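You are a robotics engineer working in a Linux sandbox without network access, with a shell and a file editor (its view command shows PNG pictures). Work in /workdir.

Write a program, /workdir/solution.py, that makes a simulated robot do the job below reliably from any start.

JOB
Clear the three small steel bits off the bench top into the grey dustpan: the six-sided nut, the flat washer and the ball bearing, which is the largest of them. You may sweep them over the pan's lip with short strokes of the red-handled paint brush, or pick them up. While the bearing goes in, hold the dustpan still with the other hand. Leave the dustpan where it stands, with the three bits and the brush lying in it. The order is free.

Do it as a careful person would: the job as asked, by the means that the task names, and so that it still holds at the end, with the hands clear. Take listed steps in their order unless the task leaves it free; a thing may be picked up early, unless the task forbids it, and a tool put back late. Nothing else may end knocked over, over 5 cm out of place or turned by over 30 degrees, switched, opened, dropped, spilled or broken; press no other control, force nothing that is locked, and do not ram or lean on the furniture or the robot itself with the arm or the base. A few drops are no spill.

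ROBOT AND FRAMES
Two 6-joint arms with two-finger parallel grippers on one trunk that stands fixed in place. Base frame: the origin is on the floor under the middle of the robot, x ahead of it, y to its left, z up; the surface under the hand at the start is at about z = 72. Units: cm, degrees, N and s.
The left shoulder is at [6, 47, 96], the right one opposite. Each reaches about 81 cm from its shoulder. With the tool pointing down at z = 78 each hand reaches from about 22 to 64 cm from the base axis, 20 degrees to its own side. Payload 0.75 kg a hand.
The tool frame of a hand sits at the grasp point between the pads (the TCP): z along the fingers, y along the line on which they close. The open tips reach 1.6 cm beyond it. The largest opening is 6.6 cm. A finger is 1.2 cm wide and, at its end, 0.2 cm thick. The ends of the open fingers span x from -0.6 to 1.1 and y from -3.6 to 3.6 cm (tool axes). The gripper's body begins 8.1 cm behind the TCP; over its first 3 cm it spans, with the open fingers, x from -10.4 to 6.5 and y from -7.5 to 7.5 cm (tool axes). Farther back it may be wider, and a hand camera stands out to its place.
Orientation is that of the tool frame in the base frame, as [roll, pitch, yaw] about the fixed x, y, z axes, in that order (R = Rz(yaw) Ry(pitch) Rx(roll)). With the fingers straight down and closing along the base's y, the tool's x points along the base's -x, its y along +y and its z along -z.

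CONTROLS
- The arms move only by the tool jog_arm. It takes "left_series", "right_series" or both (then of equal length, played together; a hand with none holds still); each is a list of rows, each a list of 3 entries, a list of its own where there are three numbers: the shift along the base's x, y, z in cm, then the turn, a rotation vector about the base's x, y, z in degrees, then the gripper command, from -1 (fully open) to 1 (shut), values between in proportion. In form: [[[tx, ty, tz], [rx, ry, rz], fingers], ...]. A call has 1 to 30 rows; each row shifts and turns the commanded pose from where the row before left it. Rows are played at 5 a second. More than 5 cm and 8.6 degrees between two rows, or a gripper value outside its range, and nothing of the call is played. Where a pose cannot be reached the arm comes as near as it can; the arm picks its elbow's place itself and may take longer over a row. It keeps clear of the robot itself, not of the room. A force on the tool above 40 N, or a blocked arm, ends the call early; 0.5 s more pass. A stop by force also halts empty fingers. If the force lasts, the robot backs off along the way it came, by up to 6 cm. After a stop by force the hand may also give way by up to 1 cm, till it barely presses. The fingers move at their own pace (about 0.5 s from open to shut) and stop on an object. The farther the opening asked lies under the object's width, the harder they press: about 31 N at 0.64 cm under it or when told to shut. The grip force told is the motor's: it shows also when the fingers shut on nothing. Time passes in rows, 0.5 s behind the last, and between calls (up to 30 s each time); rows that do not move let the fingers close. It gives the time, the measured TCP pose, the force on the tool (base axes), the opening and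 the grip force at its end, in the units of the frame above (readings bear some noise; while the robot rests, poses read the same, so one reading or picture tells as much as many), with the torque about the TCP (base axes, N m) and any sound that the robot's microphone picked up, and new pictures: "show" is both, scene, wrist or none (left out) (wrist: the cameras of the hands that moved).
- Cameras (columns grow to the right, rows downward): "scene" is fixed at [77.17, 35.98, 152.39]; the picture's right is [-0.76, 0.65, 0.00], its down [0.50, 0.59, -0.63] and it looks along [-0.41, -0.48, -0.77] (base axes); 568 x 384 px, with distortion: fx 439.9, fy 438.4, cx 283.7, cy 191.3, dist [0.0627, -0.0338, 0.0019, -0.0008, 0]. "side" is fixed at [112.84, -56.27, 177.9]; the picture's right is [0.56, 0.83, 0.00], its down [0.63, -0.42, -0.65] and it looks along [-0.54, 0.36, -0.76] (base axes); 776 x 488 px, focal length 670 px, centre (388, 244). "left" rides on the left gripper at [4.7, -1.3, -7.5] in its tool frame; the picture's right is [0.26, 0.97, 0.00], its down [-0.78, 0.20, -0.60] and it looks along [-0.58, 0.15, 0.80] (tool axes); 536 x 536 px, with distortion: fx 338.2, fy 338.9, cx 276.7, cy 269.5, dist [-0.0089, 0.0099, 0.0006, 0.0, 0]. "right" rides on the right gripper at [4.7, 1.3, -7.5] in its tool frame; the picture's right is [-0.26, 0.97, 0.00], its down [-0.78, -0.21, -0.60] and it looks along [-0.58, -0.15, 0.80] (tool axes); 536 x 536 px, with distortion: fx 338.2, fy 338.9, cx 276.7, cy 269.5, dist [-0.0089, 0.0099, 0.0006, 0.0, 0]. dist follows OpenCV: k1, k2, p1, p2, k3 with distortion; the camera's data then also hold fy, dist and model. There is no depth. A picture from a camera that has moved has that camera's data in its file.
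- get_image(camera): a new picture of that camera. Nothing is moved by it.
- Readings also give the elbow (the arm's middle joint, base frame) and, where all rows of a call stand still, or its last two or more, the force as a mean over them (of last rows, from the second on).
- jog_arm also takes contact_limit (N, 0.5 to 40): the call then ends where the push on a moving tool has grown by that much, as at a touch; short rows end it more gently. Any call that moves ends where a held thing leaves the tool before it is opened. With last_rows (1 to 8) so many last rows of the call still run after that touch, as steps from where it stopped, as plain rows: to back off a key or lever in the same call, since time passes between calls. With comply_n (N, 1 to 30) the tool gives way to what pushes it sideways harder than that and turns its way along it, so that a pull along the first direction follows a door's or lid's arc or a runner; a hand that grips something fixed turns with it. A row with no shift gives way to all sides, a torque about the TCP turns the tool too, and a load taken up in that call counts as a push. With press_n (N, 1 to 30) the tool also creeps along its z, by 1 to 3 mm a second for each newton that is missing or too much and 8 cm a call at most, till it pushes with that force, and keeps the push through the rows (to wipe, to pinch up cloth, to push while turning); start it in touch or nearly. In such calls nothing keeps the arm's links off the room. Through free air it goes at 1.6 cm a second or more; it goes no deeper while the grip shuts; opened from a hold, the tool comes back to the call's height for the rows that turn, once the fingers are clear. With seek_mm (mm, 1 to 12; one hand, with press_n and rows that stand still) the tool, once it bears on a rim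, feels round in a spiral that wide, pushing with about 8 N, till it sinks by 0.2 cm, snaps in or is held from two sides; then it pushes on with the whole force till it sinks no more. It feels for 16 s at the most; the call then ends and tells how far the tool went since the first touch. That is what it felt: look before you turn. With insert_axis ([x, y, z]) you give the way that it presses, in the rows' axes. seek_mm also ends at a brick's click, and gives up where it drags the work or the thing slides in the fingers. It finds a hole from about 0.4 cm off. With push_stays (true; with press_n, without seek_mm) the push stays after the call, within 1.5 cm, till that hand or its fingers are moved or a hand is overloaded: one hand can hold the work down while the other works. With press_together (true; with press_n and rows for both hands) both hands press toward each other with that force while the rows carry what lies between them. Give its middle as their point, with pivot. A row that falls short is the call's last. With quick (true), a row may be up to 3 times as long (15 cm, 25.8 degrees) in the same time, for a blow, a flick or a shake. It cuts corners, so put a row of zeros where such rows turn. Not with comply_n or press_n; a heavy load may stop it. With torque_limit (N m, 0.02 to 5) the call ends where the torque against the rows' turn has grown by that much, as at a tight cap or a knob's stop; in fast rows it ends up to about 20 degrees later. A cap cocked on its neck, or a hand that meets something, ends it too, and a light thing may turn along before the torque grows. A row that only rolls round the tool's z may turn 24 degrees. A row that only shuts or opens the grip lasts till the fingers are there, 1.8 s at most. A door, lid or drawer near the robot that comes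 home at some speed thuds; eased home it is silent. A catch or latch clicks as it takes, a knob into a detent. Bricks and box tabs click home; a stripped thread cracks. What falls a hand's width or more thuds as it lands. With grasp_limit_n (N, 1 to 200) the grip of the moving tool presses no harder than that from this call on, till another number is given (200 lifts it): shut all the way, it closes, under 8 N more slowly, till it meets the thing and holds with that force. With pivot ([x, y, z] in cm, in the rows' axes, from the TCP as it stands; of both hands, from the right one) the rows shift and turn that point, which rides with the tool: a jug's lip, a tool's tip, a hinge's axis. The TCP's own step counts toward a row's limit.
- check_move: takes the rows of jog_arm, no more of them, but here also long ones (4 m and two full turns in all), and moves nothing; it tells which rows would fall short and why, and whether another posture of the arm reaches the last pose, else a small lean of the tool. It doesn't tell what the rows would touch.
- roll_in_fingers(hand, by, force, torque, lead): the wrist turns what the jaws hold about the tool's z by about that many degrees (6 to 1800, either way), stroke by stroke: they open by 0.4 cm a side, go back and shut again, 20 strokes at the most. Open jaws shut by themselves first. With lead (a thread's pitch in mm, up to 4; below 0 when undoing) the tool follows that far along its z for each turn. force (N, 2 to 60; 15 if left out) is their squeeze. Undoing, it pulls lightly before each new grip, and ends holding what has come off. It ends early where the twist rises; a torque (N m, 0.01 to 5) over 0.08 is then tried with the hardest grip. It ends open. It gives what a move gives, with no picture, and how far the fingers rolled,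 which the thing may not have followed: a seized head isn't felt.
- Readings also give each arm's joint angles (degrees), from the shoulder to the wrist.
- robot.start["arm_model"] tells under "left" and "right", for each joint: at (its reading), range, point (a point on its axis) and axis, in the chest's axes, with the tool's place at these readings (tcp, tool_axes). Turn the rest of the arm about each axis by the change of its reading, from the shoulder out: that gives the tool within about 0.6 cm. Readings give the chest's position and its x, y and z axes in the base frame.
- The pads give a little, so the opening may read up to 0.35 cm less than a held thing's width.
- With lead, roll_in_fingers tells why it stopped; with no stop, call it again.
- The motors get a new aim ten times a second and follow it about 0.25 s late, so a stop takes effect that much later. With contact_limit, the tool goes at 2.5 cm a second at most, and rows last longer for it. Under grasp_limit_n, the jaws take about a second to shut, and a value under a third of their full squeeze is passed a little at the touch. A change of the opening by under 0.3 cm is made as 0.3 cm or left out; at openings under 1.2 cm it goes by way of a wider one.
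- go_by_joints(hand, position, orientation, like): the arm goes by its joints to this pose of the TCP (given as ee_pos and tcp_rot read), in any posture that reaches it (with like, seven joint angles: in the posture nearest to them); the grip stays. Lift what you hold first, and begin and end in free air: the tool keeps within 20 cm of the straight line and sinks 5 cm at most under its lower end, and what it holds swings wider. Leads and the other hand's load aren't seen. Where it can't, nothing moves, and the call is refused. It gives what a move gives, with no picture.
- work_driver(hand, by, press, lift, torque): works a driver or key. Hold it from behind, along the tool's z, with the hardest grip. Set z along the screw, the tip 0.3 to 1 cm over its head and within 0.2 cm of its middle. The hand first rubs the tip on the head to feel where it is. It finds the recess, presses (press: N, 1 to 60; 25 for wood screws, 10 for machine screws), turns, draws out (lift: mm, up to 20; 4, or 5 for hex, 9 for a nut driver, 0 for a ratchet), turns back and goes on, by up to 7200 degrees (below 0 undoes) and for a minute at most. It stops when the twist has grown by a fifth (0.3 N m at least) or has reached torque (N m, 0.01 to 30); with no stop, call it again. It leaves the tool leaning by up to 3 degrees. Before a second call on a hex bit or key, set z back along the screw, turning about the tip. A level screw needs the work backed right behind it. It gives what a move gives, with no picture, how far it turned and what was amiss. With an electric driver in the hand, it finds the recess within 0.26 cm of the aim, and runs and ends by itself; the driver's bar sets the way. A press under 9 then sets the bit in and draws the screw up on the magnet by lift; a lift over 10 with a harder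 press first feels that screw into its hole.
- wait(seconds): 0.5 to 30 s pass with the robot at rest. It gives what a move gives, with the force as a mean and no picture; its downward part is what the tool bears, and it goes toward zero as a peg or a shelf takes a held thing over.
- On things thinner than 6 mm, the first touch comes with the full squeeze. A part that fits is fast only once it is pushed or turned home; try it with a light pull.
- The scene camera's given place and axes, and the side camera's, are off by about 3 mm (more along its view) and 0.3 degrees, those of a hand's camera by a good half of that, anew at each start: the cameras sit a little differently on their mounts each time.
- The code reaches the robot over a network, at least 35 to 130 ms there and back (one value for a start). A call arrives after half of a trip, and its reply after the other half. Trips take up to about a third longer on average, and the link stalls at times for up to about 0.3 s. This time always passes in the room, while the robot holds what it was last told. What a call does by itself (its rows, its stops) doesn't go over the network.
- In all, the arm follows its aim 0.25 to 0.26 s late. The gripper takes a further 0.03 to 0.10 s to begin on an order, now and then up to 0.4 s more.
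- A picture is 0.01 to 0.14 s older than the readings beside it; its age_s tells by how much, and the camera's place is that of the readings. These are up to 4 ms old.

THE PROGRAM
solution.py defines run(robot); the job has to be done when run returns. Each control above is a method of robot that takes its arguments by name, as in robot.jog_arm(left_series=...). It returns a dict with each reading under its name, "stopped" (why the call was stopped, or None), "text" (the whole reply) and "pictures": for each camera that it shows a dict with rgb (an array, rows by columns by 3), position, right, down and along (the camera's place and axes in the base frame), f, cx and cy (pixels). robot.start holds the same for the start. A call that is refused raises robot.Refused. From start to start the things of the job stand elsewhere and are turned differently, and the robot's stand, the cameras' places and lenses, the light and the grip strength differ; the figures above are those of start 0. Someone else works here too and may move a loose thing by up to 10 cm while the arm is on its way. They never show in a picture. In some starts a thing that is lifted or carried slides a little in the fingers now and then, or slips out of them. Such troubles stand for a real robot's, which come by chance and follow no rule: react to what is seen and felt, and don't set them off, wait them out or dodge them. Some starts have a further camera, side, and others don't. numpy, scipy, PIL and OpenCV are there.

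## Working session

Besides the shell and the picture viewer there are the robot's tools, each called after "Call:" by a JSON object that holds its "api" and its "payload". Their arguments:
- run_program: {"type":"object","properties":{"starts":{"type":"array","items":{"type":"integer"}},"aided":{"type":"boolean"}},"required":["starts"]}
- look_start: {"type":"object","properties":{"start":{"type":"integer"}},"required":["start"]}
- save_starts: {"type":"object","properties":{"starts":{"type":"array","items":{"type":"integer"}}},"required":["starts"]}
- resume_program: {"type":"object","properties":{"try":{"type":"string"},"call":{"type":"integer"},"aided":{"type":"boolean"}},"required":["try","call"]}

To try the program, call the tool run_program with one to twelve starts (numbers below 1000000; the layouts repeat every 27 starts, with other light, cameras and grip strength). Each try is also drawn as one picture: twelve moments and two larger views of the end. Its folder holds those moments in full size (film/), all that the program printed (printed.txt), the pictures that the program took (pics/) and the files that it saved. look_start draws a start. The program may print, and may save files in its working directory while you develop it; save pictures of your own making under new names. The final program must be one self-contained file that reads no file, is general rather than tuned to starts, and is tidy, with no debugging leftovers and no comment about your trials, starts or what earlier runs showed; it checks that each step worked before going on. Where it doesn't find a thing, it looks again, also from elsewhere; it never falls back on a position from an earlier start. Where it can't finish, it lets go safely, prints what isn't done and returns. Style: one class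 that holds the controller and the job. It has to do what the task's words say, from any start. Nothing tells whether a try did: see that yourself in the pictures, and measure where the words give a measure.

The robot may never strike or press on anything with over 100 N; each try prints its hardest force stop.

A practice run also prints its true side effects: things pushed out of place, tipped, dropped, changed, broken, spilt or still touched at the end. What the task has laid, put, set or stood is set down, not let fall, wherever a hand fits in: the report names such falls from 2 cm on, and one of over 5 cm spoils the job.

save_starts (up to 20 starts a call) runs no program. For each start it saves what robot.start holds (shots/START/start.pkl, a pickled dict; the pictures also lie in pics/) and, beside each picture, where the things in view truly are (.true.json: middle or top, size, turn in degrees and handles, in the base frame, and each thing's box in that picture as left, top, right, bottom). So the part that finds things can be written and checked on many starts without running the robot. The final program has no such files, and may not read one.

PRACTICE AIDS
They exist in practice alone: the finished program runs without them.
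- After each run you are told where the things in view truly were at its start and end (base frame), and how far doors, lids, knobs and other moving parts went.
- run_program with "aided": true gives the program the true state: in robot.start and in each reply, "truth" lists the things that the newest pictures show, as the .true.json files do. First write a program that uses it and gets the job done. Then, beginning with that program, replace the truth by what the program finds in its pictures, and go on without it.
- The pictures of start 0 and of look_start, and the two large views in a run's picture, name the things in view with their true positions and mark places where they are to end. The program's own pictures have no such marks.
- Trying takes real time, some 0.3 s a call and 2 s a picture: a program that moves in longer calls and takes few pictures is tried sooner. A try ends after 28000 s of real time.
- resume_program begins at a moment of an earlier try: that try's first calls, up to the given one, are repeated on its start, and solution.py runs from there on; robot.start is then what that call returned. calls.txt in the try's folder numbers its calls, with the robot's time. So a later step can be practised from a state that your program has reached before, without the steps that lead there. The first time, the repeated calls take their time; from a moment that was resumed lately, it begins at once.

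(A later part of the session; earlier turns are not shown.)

```bash
cd /workdir && cat src/a_head.py src/b_vision.py
```

```text
"""Clears the nut, the washer and the ball bearing into the dustpan and lays the brush in with them.

Lengths are in cm and angles in radians, unless they are marked as degrees. A thing's pose is
(x, y, yaw) on the bench; a hand's pose is a position and a rotation matrix.
"""
from types import SimpleNamespace

import cv2
import numpy as np
from scipy.optimize import least_squares
from scipy.spatial import cKDTree
from scipy.spatial.transform import Rotation

BENCH = 72.0
UP = np.array([0.0, 0.0, 1.0])
DOWN = np.diag([-1.0, 1.0, -1.0])

# The map of the bench top, on which pictures are compared.
CELL = 0.2
MAP = np.stack(np.meshgrid(np.arange(14, 90, CELL), np.arange(-62, 62, CELL), [BENCH], indexing="ij"), -1)[:, :, 0]

# The gripper, in tool axes: the middle of the fingertips' end, and the largest opening.
TIP = np.array([0.36, 0.0, 1.6])
OPEN = 6.6

# The dustpan, in its own axes: x runs from the handle to the lip, heights count from the bench.
PAN_BACK, PAN_TEETH, PAN_FLOOR_END, PAN_LIP, PAN_SIDE, PAN_FLOOR = -4.3, -3.1, 12.5, 17.15, 12.1, 0.35
WALL_X, WALL_TOP = (PAN_BACK, 1.5, PAN_LIP), (5.2, 5.2, 0.7)
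HANDLE_X, HANDLE_TOP, HANDLE_HALF = (-17.15, PAN_BACK), (6.4, 5.3), 1.15

# The brush, in its own axes: x runs from the handle's end to the bristles.
BRUSH_X = (-11.1, -10.3, -8.5, -6.0, -3.5, -2.0, 0.0, 1.6, 11.0)
BRUSH_HALF = (0.3, 1.2, 1.55, 1.35, 1.05, 1.3, 2.1, 2.4, 2.6)
BRUSH_RED_END, BRUSH_THICK = 1.6, 1.7

# The bits: outer radius, radius of the hole, height.
BITS = {"bearing": (1.75, 0.76, 1.1), "washer": (1.2, 0.53, 0.25), "nut": (0.87, 0.43, 0.8)}

THINGS = ("brush", "bearing", "washer", "nut")


# ---------------------------------------------------------------- geometry

def turn(axis, angle):
    """Rotation matrices about the axis 0, 1 or 2, for any array of angles."""
    angle = np.asarray(angle, float)
    i, j = (axis + 1) % 3, (axis + 2) % 3
    out = np.zeros(angle.shape + (3, 3))
    out[..., axis, axis] = 1
    out[..., i, i] = out[..., j, j] = np.cos(angle)
    out[..., j, i] = np.sin(angle)
    out[..., i, j] = -np.sin(angle)
    return out


def matrix(rotvec):
    return Rotation.from_rotvec(rotvec).as_matrix()


def rotvec(rot):
    return Rotation.from_matrix(rot).as_rotvec()


def inverse(rot):
    return np.swapaxes(rot, -1, -2)


def wrap(angle):
    return (angle + np.pi) % (2 * np.pi) - np.pi


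def length(vectors):
    return np.linalg.norm(vectors, axis=-1)


def grid(*axes):
    """All combinations of the axes' values, one a row."""
    return np.stack(np.meshgrid(*axes, indexing="ij"), -1).reshape(-1, len(axes)).astype(float)


def to_base(poses, points):
    """Points (n, 3) of a thing that lies at poses (..., 3), in the base frame: (..., n, 3)."""
    poses = np.asarray(poses, float)
    origin = poses * [1, 1, 0] + BENCH * UP
    return np.asarray(points, float) @ inverse(turn(2, poses[..., 2])) + origin[..., None, :]


def to_thing(pose, points):
    """Points of the base frame in the axes of a thing that lies at the pose."""
    return (points - [pose[0], pose[1], BENCH]) @ turn(2, pose[2])


def outline(lines, spacing):
    """Points along straight lines, and the lines' direction at each."""
    points, ways = [], []
    for a, b in np.asarray(lines, float):
        n = max(2, int(length(b - a) / spacing))
        points.append(a + (np.arange(n)[:, None] + 0.5) / n * (b - a))
        ways.append(np.tile((b - a) / length(b - a), (n, 1)))
    return np.vstack(points), np.vstack(ways)


def mirrored(lines):
    return np.concatenate([lines, np.asarray(lines) * [1, -1, 1]])


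def climb(score, start, steps):
    """The best point of ever finer grids round the start, and its score; steps holds (step, count) pairs."""
    best, value = np.asarray(start, float), 0.0
    for step, count in steps:
        points = best + grid(*[np.arange(-count, count + 1) * s if s else [0] for s in step])
        values = score(points, step[0])
        best, value = points[values.argmax()], values.max()
    return best, value


# ---------------------------------------------------------------- pictures

def blur(image, sigma):
    return cv2.GaussianBlur(image, (0, 0), sigma)


def make_view(picture):
    """A picture with its camera; 'seen' marks the pixels that show the room and not the fingers."""
    rgb = np.asarray(picture["rgb"], np.float32)
    return SimpleNamespace(
        rgb=rgb, seen=np.ones(rgb.shape[:2], np.float32), fields={},
        pos=np.array(picture["position"], float),
        axes=matrix(rotvec([picture["right"], picture["down"], picture["along"]])),
        focal=np.array([picture["f"], picture.get("fy", picture["f"])]),
        centre=np.array([picture["cx"], picture["cy"]]), dist=picture.get("dist", np.zeros(5)))


def shifted(view, about, error):
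    """The view with its camera shifted by error[:3] and turned by error[3:] about a point."""
    rot = matrix(error[3:])
    moved = dict(pos=about + error[:3] + rot @ (view.pos - about), axes=view.axes @ rot.T)
    return SimpleNamespace(**{**vars(view), **moved})


def project(view, points):
    local = (points - view.pos) @ view.axes.T
    depth = np.maximum(local[..., 2], 0.01)
    x, y = local[..., 0] / depth, local[..., 1] / depth
    k1, k2, p1, p2 = view.dist[:4]
    r2 = np.minimum(x * x + y * y, 1.6)
    gain = 1 + k1 * r2 + k2 * r2 * r2
    u = x * gain + 2 * p1 * x * y + p2 * (r2 + 2 * x * x)
    v = y * gain + p1 * (r2 + 2 * y * y) + 2 * p2 * x * y
    return np.clip(np.stack([u, v], -1) * view.focal + view.centre, -9000, 9000).astype(np.float32)


def sample(image, pixels):
    """The image's values at pixels (k, n, 2); zero outside the picture."""
    return cv2.remap(image, pixels, None, cv2.INTER_LINEAR)


def pixels_for(view, place, size):
    """How many pixels a size measures at a place on the bench."""
    return size * view.focal[0] / length(view.pos - [place[0], place[1], BENCH])


def top_view(view, places):
    """The picture redrawn on a square-celled grid of places, and which of them it shows."""
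    pixels = project(view, places)
    seen = sample(view.seen, pixels)
    middle = np.median(places[seen > 0.5], 0) if seen.max() > 0.5 else view.pos
    fine = pixels_for(view, middle, length(places[1, 0] - places[0, 0]))
    smooth = blur(view.rgb, np.clip(0.45 * fine, 0.3, 6))
    top = cv2.remap(smooth, pixels, None, cv2.INTER_CUBIC, borderMode=cv2.BORDER_REPLICATE)
    return np.maximum(top, 0), (seen > 0.99).astype(np.float32)


def edge_tensor(image, sigma, softness):
    """Edges of brightness and of colour: their strength (below 1) along twice their angle, as two channels."""
    smooth = blur(np.log(image + 8), sigma)
    gx, gy = (cv2.Sobel(smooth, -1, i, 1 - i) * sigma / 8 for i in (1, 0))
    gx, gy = (g + 1.5 * (g - g.mean(2, keepdims=True)) for g in (gx, gy))
    tensor = np.stack([(gx * gx - gy * gy).sum(2), (2 * gx * gy).sum(2)], -1)
    size = np.sqrt(length(tensor))[..., None]
    return tensor / ((size + softness) * size + 1e-9)


def field(view, kind, sigma):
    """The picture's edges, or how red it is (-1 to 1), smoothed over about sigma pixels."""
    sigma = float(2 ** (np.round(2 * np.log2(np.clip(sigma, 0.7, 16))) / 2))
    if (kind, sigma) not in view.fields:
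        if kind == "red":
            red, green, blue = np.moveaxis(np.log(blur(view.rgb, 0.6) + 8), 2, 0)
            value = blur(np.clip((red - green - np.abs(green - blue) - 0.27) / 0.13, -1, 1), sigma)
        elif sigma > 2:
            value = blur(field(view, kind, 2), np.sqrt(sigma ** 2 - 4)) * np.sqrt(sigma / 2)
        else:
            value = edge_tensor(view.rgb, sigma, 0.08)
        view.fields[kind, sigma] = value.astype(np.float32)
    return view.fields[kind, sigma]


def edge_match(view, points, ways, sigma):
    """How well an edge runs along its way at each point (k, n, 3), and whether the point is seen."""
    pixels = project(view, points)
    dx, dy = np.moveaxis(project(view, points + 0.05 * ways) - pixels, -1, 0)
    found = sample(field(view, "edge", sigma), pixels)
    match = (found[..., 0] * (dy * dy - dx * dx) - found[..., 1] * 2 * dx * dy) / (dx * dx + dy * dy + 1e-9)
    return match, sample(view.seen, pixels)


def seen_mean(parts, least):
    """The mean of (values, seen) pairs over their seen points, of which a share of 'least' is expected."""
    total = sum((values * seen).sum(-1) for values, seen in parts)
    count = sum(seen.sum(-1) for _, seen in parts)
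    return total / np.maximum(count, least * parts[0][1].shape[-1])


def edge_score(views, shape, poses, tolerance, least):
    """How well the outline of a thing at each of the poses lies on edges of the views."""
    points, ways = to_base(poses, shape[0]), shape[1] @ inverse(turn(2, poses[:, 2]))
    place = poses.mean(0)
    return seen_mean([edge_match(v, points, ways, pixels_for(v, place, tolerance)) for v in views], least)


def peaks(poses, values, count, apart):
    """The best poses that differ from each other in place or in turn, with their values."""
    values, found = values.copy(), []
    while len(found) < count and values.max(initial=0) > 0:
        best = poses[values.argmax()]
        found.append((best, values.max()))
        values[(length(poses[:, :2] - best[:2]) < apart) & (np.abs(wrap(poses[:, 2] - best[2])) < 0.7)] = 0
    return found


# ---------------------------------------------------------------- where a hand and its camera truly are

FINGER_EDGES = outline(mirrored([
    [(0.84, OPEN / 2 + 0.14, 1.59), (1.37, OPEN / 2 + 1.23, -0.91)],
    [(0.84, OPEN / 2, 1.59), (-0.11, OPEN / 2, 1.59)],
    [(-0.11, OPEN / 2, 1.59), (-0.67, OPEN / 2, -1.41)]]), 0.08)


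def mount_offset(view, pos, rot):
    """How far the camera sits from its given place, in tool axes, by the outline of the open fingers."""
    points, ways = FINGER_EDGES

    def score(offsets, step):
        shown = pos + (points - offsets[:, None]) @ rot.T
        return edge_match(view, shown, ways @ rot.T, 2.8 if step > 0.1 else 1)[0].mean(1)

    return climb(score, np.zeros(3), [((0.12,) * 3, 7), ((0.05,) * 3, 3), ((0.02,) * 3, 2)])


def hide_fingers(view, pos, rot, width):
    for side in (-1, 1):
        corners = [(0.36 + x * (0.55 + 0.22 * back), side * (width / 2 + y), 1.68 - back)
                   for back in (0, 7) for x in (-1, 1) for y in (-0.07, 0.25 + 0.48 * back)]
        corners += [(x, side * (width / 2 + y), -6.6) for x in (-3.2, 2.0) for y in (-0.2, 3.5)]
        pixels = project(view, pos + np.array(corners) @ rot.T)
        cv2.fillConvexPoly(view.seen, cv2.convexHull(pixels.astype(np.int32)), 0)


def hide_balls(view, balls):
    for ball in balls:
        depth = (ball[:3] - view.pos) @ view.axes[2]
        if depth > 2 * ball[3]:
            column, row = project(view, ball[:3])
            cv2.circle(view.seen, (int(column), int(row)), int(ball[3] * view.focal[0] / depth) + 2, 0, -1)


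def without_teeth(view, pan):
    """The view without the comb teeth on the dustpan's back wall, whose gaps look like holes."""
    corners = grid((PAN_BACK - 0.3, PAN_TEETH + 0.3), (-PAN_SIDE, PAN_SIDE), (WALL_TOP[0] - 0.6, WALL_TOP[0]))
    outer = cv2.convexHull(project(view, to_base(pan, corners)).astype(np.int32))
    return SimpleNamespace(**{**vars(view), "seen": cv2.fillConvexPoly(view.seen.copy(), outer, 0)})


def bench_texture(view):
    """The blotches of the bench top on the map, and the cells where the view shows them well."""
    top, seen = top_view(view, MAP)
    grey = np.log(top.mean(2) + 6)
    bold = (np.abs(blur(grey, 1) - blur(grey, 4)) > 0.17) | (top.min(2) > 245) | (seen == 0)
    good = cv2.erode((~bold).astype(np.float32), np.ones((7, 7)))
    good *= length(MAP - view.pos) < 2.6 * (view.pos[2] - BENCH)

    def mean(image, sigma):
        return blur(image * good, sigma) / (blur(good, sigma) + 1e-3)

    texture = (mean(grey, 1) - mean(grey, 6)) * good
    return np.clip(texture / (np.sqrt(mean(texture ** 2, 12)) + 0.012), -2.5, 2.5), good


def match_patches(own, known, half, search, thin):
    """Patches of one bench texture that show in another: their places in both, and their likeness."""
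    (texture, good), (other, other_good) = ([a[::thin, ::thin] for a in pair] for pair in (own, known))
    size, rim = (2 * half + 1,) * 2, half + search
    usable = (cv2.blur(good, size) * cv2.blur(other_good, size) > 0.7)[half:-half, half:-half]
    stride = max(3, int(np.sqrt(usable.sum() / 250)))
    other = np.pad(other, search)
    found = []
    for i, j in np.argwhere(usable[::stride, ::stride]) * stride:
        window = other[i:i + 2 * rim + 1, j:j + 2 * rim + 1]
        like = cv2.matchTemplate(window, texture[i:i + size[0], j:j + size[0]], cv2.TM_CCORR_NORMED)
        _, best, _, (b, a) = cv2.minMaxLoc(like)
        if best > 0.35 and 0 < min(a, b) and max(a, b) < 2 * search:
            lines = like[a - 1:a + 2, b], like[a, b - 1:b + 2]
            fine = [0.5 * (p - r) / min(p + r - 2 * q, -1e-6) for p, q, r in lines]
            place = MAP[(i + half) * thin, (j + half) * thin, :2]
            found.append([*place, *(place + CELL * thin * (np.add([a, b], fine) - search)), best])
    found = np.reshape(found, (-1, 5))
    return found[:, :2].copy(), found[:, 2:4].copy(), found[:, 4]


def register(view, about, known, error):
    """The error of the view's camera that lays its bench texture on the known one; None if that is unsure."""
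    for half, search, thin in ((9, 18, 2), (14, 6, 1), (12, 3, 1)):
        guess = shifted(view, about, error)
        own, there, weight = match_patches(bench_texture(guess), known, half, search, thin)
        if len(own) < 20:
            return None
        rays = (np.c_[own, np.full(len(own), BENCH)] - guess.pos) @ guess.axes.T

        def misses(x):
            camera = shifted(view, about, x)
            ways = rays @ camera.axes
            return camera.pos[:2] + ways[:, :2] * (BENCH - camera.pos[2]) / ways[:, 2:] - there

        def residuals(x):
            return np.r_[(misses(x) * weight[:, None]).ravel() / 0.08, x[:3] / 0.8, x[3:] / 0.07]

        if thin > 1:
            agree = cv2.estimateAffine2D(own, there, ransacReprojThreshold=0.7)[1]
            weight = weight * agree.ravel()
            error = least_squares(residuals, error).x
        error = least_squares(residuals, error, loss="cauchy").x
    fits = length(misses(error)) < 0.3
    spread = np.linalg.eigvalsh(np.cov(own[fits].T))[0] ** 0.5 if fits.sum() > 30 else 0
    sure = fits.mean() > 0.45 and spread > 2.0 and length(error[:3]) < 4 and length(error[3:]) < 0.2
    return error if sure else None


# ---------------------------------------------------------------- the dustpan

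PAN_EDGES = outline(mirrored([
    [(PAN_FLOOR_END, 0, PAN_FLOOR), (PAN_FLOOR_END, PAN_SIDE, PAN_FLOOR)],
    [(PAN_LIP, 0, 0.05), (PAN_LIP, PAN_SIDE, 0.05)],
    [(PAN_BACK - 0.1, 1.5, WALL_TOP[0]), (PAN_BACK - 0.1, PAN_SIDE, WALL_TOP[0])],
    [(PAN_BACK, PAN_SIDE + 0.1, WALL_TOP[0]), (WALL_X[1], PAN_SIDE + 0.1, WALL_TOP[1])],
    [(WALL_X[1], PAN_SIDE + 0.1, WALL_TOP[1]), (PAN_LIP, PAN_SIDE + 0.1, WALL_TOP[2])],
    [(-15.5, HANDLE_HALF, 5.5), (-5.5, HANDLE_HALF, 4.5)]]), 0.7)


def fit_pan(views, pose):
    """The dustpan's pose next to a rough one, and how well its edges match (0 to 1)."""
    def score(poses, step):
        return edge_score(views, PAN_EDGES, poses, 0.7 * step, 0.35)

    return climb(score, pose, [((0.5, 0.5, 0.035), 3), ((0.2, 0.2, 0.014), 2), ((0.08, 0.08, 0.005), 3)])


def find_pan(views):
    """The dustpan's pose anywhere on the bench, and how well its edges match (0 to 1)."""
    levels, thin, half = np.array([0.3, 2.0, 3.6, 5.1]), 3, 37
    maps = []
    for level in levels:
        tops = [top_view(view, MAP + level * UP) for view in views]
        edges = sum(edge_tensor(top, 1, 0.08) * seen[..., None] for top, seen in tops)
        edges /= np.maximum(sum(seen for _, seen in tops), 1)[..., None]
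        maps.append(np.pad(blur(edges, 2.5)[::thin, ::thin], ((half, half), (half, half), (0, 0))))
    places = MAP[::thin, ::thin]
    rows, columns = places.shape[:2]
    poses, values = [], []
    for yaw in np.radians(np.arange(-180, 180, 5)):
        total = np.zeros((rows, columns), np.float32)
        for point, way in zip(*(part[::2] @ turn(2, yaw).T for part in PAN_EDGES)):
            i, j = np.round(point[:2] / (CELL * thin)).astype(int) + half
            edges = maps[np.abs(levels - point[2]).argmin()][i:i + rows, j:j + columns]
            total += edges[..., 0] * (way[0] ** 2 - way[1] ** 2) - edges[..., 1] * 2 * way[0] * way[1]
        poses.append([*places.reshape(-1, 3)[total.argmax(), :2], yaw])
        values.append(total.max())
    fits = [fit_pan(views, pose) for pose, _ in peaks(np.array(poses), np.array(values), 4, 4)]
    return max(fits, key=lambda fit: fit[1], default=(None, 0))


# ---------------------------------------------------------------- the brush

def brush_band(inset):
    """Points round the brush's red handle, at half its height, moved in by the inset."""
    x = np.linspace(-10.3, BRUSH_RED_END - 0.6, 14)
    y = np.interp(x, BRUSH_X, BRUSH_HALF) - inset
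    ends = [(BRUSH_X[0] + inset, 0)] * 2 + [(BRUSH_RED_END - 1.5 * inset, y) for y in (-1.4, -0.5, 0.5, 1.4)]
    flat = np.vstack([np.c_[x, y], np.c_[x, -y], ends])
    return np.c_[flat, np.full(len(flat), BRUSH_THICK / 2)]


def brush_score(views, poses, level, tolerance):
    """How well the views show red just inside the handle's outline and none outside it, for each pose."""
    inside, parts = to_base(poses, brush_band(1.5 * tolerance) + level * UP), []
    for view in views:
        pixel = length(inside.mean((0, 1)) - view.pos) / view.focal[0]
        outside = to_base(poses, brush_band(-2.2 * tolerance - 2.5 * pixel) + level * UP)
        pixels = project(view, np.concatenate([inside, outside], 1))
        red = sample(field(view, "red", tolerance / pixel), pixels)
        parts.append((red * np.repeat([1, -1], inside.shape[1]), sample(view.seen, pixels)))
    return seen_mean(parts, 0.45)


def fit_brush(views, pose, level):
    """The pose of the brush next to a rough one, at a level above the bench, and its match (0 to 1)."""
    def score(poses, step):
        return brush_score(views, poses, level, max(step, 0.18))

    return climb(score, pose, [((0.4, 0.4, 0.06), 4), ((0.15, 0.15, 0.025), 3), ((0.05, 0.05, 0.008), 3)])


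def find_brush(views):
    """The likeliest poses of the brush with their matches, the best first."""
    places = MAP[::4, ::4] + BRUSH_THICK / 2 * UP
    red = np.max([sample(field(v, "red", 1) * v.seen, project(v, places)) for v in views], 0) > 0.3
    if not red.any():
        return []
    poses = np.array([(x + reach * np.cos(yaw), y + reach * np.sin(yaw), yaw) for x, y, _ in places[red]
                      for yaw in np.radians(np.arange(-180, 180, 10)) for reach in (0, 8)])
    values = np.concatenate([brush_score(views, part, 0, 0.4) for part in np.array_split(poses, len(poses) // 4000 + 1)])
    return sorted((fit_brush(views, pose, 0) for pose, _ in peaks(poses, values, 4, 4)), key=lambda fit: -fit[1])


# ---------------------------------------------------------------- the bits

def ring_scores(view, name, places):
    """How much each of a grid of places looks like the middle of the bit's underside, and where that shows."""
    outer, hole, height = BITS[name]
    cell = length(places[1, 0] - places[0, 0])
    top, seen = top_view(view, places + height * UP)
    tensor = edge_tensor(top, 0.9, 0.04) * seen[..., None]
    half = int((outer + 1) / cell)
    row, column = np.mgrid[-half:half + 1, -half:half + 1] * cell
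    radius, angle = np.hypot(row, column), 2 * np.arctan2(row, column)

    def ring(size):
        weight = np.exp(-0.5 * ((radius - size) / max(0.6 * cell, 0.04)) ** 2)
        weight /= weight.sum()
        parts = [cv2.filter2D(tensor[..., i], -1, weight * wave(angle)) for i, wave in enumerate((np.cos, np.sin))]
        return np.maximum(sum(parts), 0) / np.maximum(cv2.filter2D(seen, -1, weight), 0.7)

    beyond = np.maximum(ring(outer + 0.5), ring(outer + 0.8))
    return (ring(outer) ** 2 * ring(hole)) ** (1 / 3) - np.maximum(beyond - 0.15, 0), seen



def find_bits(views, places):
    """For each bit, its likeliest poses on a grid of places with their matches, the best first."""
    middle = places.mean((0, 1))
    weights = np.array([pixels_for(view, middle, 1) for view in views]) ** 0.5
    scores = {}
    for name in BITS:
        parts = [ring_scores(view, name, places) for view in views]
        total = sum(weight * score * seen for weight, (score, seen) in zip(weights, parts))
        count = sum(weight * seen for weight, (_, seen) in zip(weights, parts))
        scores[name] = total / np.maximum(count, min(weights.sum(), 1.5 * weights.mean()))
    reach = np.ones((2 * int(0.7 / length(places[1, 0] - places[0, 0])) + 1,) * 2)
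    best = cv2.dilate(np.max(list(scores.values()), 0), reach)
    found = {}
    for name, score in scores.items():
        tops = (score >= best) & (score > 0.25)
        found[name] = peaks(places[tops] * [1, 1, 0], score[tops], 4, 2)
    return found
```

```bash
cd /workdir && cat src/c_arm.py
```

```text
# ---------------------------------------------------------------- the arms

UPPER_ARM, FOREARM, WRIST_TO_TCP = 30.6, 30.0, 20.0

# For waist, shoulder, elbow and the three wrist joints: their range, and half of what they stick by.
JOINT_LOW = np.radians([-170, -80, 6, -170, 5, -174])
JOINT_HIGH = np.radians([170, 81, 160, 170, 125, 174])
JOINT_PLAY = np.radians([0.1, 0.7, 0.3, 0.1, 0.12, 0.12])
JOINT_FINE = np.radians([0.08, 0.08, 0.12, 0.25, 0.25, 0.5])


def joints_for(shoulder, pos, rot):
    """The joint angles for poses; toward a pose out of reach the arm is stretched."""
    x, y, z = np.moveaxis(pos - WRIST_TO_TCP * rot[..., 2] - shoulder, -1, 0)
    cosine = (x * x + y * y + z * z - UPPER_ARM ** 2 - FOREARM ** 2) / (2 * UPPER_ARM * FOREARM)
    waist, bend = np.arctan2(y, x), np.arccos(np.clip(cosine, -1, 1))
    lean = np.arctan2(np.hypot(x, y), z) - np.arctan2(FOREARM * np.sin(bend), UPPER_ARM + FOREARM * np.cos(bend))
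    m = inverse(turn(2, waist) @ turn(1, lean + bend)) @ rot
    wrist = (np.arctan2(m[..., 1, 2], m[..., 0, 2]), np.arccos(np.clip(m[..., 2, 2], -1, 1)),
             np.arctan2(m[..., 2, 1], -m[..., 2, 0]))
    return np.stack([waist, lean, bend, *wrist], -1)


def chain(shoulder, joints):
    """The elbow, the wrist, the TCP and the tool's rotation at the joint angles."""
    q = np.moveaxis(joints, -1, 0)
    upper = turn(2, q[0]) @ turn(1, q[1])
    fore = upper @ turn(1, q[2])
    rot = fore @ turn(2, q[3]) @ turn(1, q[4]) @ turn(2, q[5])
    elbow = shoulder + UPPER_ARM * upper[..., 2]
    wrist = elbow + FOREARM * fore[..., 2]
    return elbow, wrist, wrist + WRIST_TO_TCP * rot[..., 2], rot


def posture_cost(joints):
    """How awkward postures are; infinite for those that leave no room to correct the pose."""
    _, lean, bend, swivel, pitch, roll = np.moveaxis(np.degrees(joints), -1, 0)
    cost = (np.maximum(lean - 62, 0) / 6) ** 2 + (np.maximum(45 - bend, 0) / 12) ** 2 + (roll / 130) ** 2
    fits = (lean < 79) & (bend > 18) & (bend < 150) & (pitch > 18) & (pitch < 118)
    return np.where(fits & (np.abs(swivel) < 75) & (np.abs(roll) < 163), cost, np.inf)


def raised(pos, rot, height):
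    """The place from which the tool comes down to a pose along its own axis."""
    return pos + height * rot[:, 2] / rot[2, 2]


# ---------------------------------------------------------------- shapes and grasps

# Balls (x, y, z, radius) in tool axes that fill the gripper's body: rail, camera, housing and wrist.
BODY = np.array([(x, y, -9.6, 2.0) for x in (-1.4, 1.4) for y in (-6, -2, 2, 6)]
                + [(4.5, y, -8.8, 2.3) for y in (-1.3, 1.3)] + [(-8.6, y, -12.4, 2.3) for y in (-2, 2)]
                + [(-4.5, 0, -13, 3.0), (0, 0, -14.5, 4.0), (0, 0, -WRIST_TO_TCP, 4.5)])
FINGER = np.array([(TIP[0] + x, 0.22 * back, TIP[2] - back, 0.15 + 0.22 * back)
                   for back in (0.3, 1.2, 2.4, 4.0, 6.2) for x in (-0.35, 0.35)])
OPENS = np.outer(np.repeat([0.5, -0.5, 0], [len(FINGER), len(FINGER), len(BODY)]), [0, 1, 0, 0])
FINGER_FACE = np.array([TIP + (across * (0.47 + 0.2 * back), 0, -back)
                        for back in np.arange(0, 2.5, 0.04) for across in np.linspace(-1, 1, 9)])
ROBOT_FRONT = grid([17.6], np.arange(-60, 60), np.arange(78, 84.5))
TILTS = np.radians(np.arange(-40, 41, 5))


def gripper_balls(opening):
    """The balls that fill the fingers and the body, for any array of openings."""
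    return np.vstack([FINGER, FINGER * [1, -1, 1, 1], BODY]) + np.multiply.outer(opening, OPENS)


def hull(name):
    """Points on and in a thing, in its own axes."""
    if name == "pan":
        rim = [(PAN_BACK, 0, WALL_TOP[0])] + [(x, PAN_SIDE, top) for x, top in zip(WALL_X, WALL_TOP)]
        tops = [*zip(rim, rim[1:]), [(PAN_TEETH, y, WALL_TOP[0]) for y in (0, PAN_SIDE - 2)]]
        lines = [np.multiply(top, (1, 1, share)) for top in tops for share in np.arange(1.03, 0, -0.16)]
        lines += [[(x, y, top - under) for x, top in zip(HANDLE_X, HANDLE_TOP)]
                  for y in (0.4, HANDLE_HALF) for under in (0, 1.7)]
        return outline(mirrored(lines), 0.6)[0]
    if name == "brush":
        x = np.linspace(BRUSH_X[0], BRUSH_X[-1], 28)
        return np.vstack([np.c_[x, side * np.interp(x, BRUSH_X, BRUSH_HALF), np.full(len(x), z)]
                          for side, z in ((-1, 0.2), (-1, BRUSH_THICK), (0, 0.2), (1, BRUSH_THICK), (1, 0.2))])
    outer, _, height = BITS[name]
    return np.array([(share * outer * np.cos(a), share * outer * np.sin(a), z)
                     for a in np.arange(10) * np.pi / 5 for share, z in ((1, 0.1), (1, height), (0.4, 0.1))])


def grasps_for(name):
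    """Tool poses in a thing's axes, with the thing's width there and a cost.

    The table tells where the fingertips go (x, y, z), the width, and how much worse than the best place it is.
    """
    if name == "pan":
        table = [(x, 0, np.interp(x, HANDLE_X, HANDLE_TOP) - 2.7, 2 * HANDLE_HALF, 0) for x in (-14.5, -12, -9.5)]
        table += [(x, y, max(np.interp(x, WALL_X, WALL_TOP) - 2.3, 1.0), 0.2, 6)
                  for x in (-1.5, 1, 3.5, 6, 8.5) for y in (-PAN_SIDE, PAN_SIDE)]
        yaws, depth = (0, np.pi), 2.2
    elif name == "brush":
        table, yaws, depth = [(-3.5, 0, 0, 2.1, 0), (3.4, 0, 0, 4.8, 3)], (0, np.pi), BRUSH_THICK
    else:
        table, yaws, depth = [(0, 0, 0, 2 * BITS[name][0], 0)], (0,), 0.8 * BITS[name][2]
    index, yaw, tilt = grid(range(len(table)), yaws, TILTS).T
    table = np.array(table, float)[index.astype(int)]
    rot = turn(2, yaw) @ turn(1, tilt) @ DOWN
    face = FINGER_FACE @ inverse(rot)
    lowest = face[..., 2].min(1)
    grips = face[..., 2:] < lowest[:, None, None] + depth
    middle = (face * grips).sum(1) / grips.sum(1)
    # Leaning is awkward, and more so toward the camera, which then sees the bench at a flat angle.
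    cost = table[:, 4] + (np.degrees(tilt) / 13) ** 2 + 9 * np.maximum(-rot[:, 2, 0], 0)
    return SimpleNamespace(pos=table[:, :3] - np.c_[middle[:, :2], lowest], rot=rot, width=table[:, 3], cost=cost)


def one_of(grasps, index):
    return SimpleNamespace(**{key: values[index] for key, values in vars(grasps).items()})


def gaps(pos, rot, balls, obstacles):
    """For each pose of the tool, how far the balls that ride with it stay from the obstacles and the bench."""
    centres, radii = pos[:, None] + balls[..., :3] @ inverse(rot), balls[..., 3]
    free = obstacles.query(centres, distance_upper_bound=7.5)[0] - radii
    headroom = np.where(radii >= BODY[:, 3].min(), centres[..., 2] - radii - BENCH - 1.2, np.inf)
    return np.minimum(free, headroom).min(1, initial=3.0)


def crowding(gap):
    return np.where(gap > 0.3, (np.maximum(2.0 - gap, 0) / 0.5) ** 2, np.inf)


def pan_margin(points, front):
    """How far points, in the dustpan's axes, lie inside its walls and behind a line across it."""
    x, y = points[..., 0], points[..., 1]
    return np.minimum(np.minimum(x - PAN_BACK, front - x), PAN_SIDE - np.abs(y)).min(-1)
```

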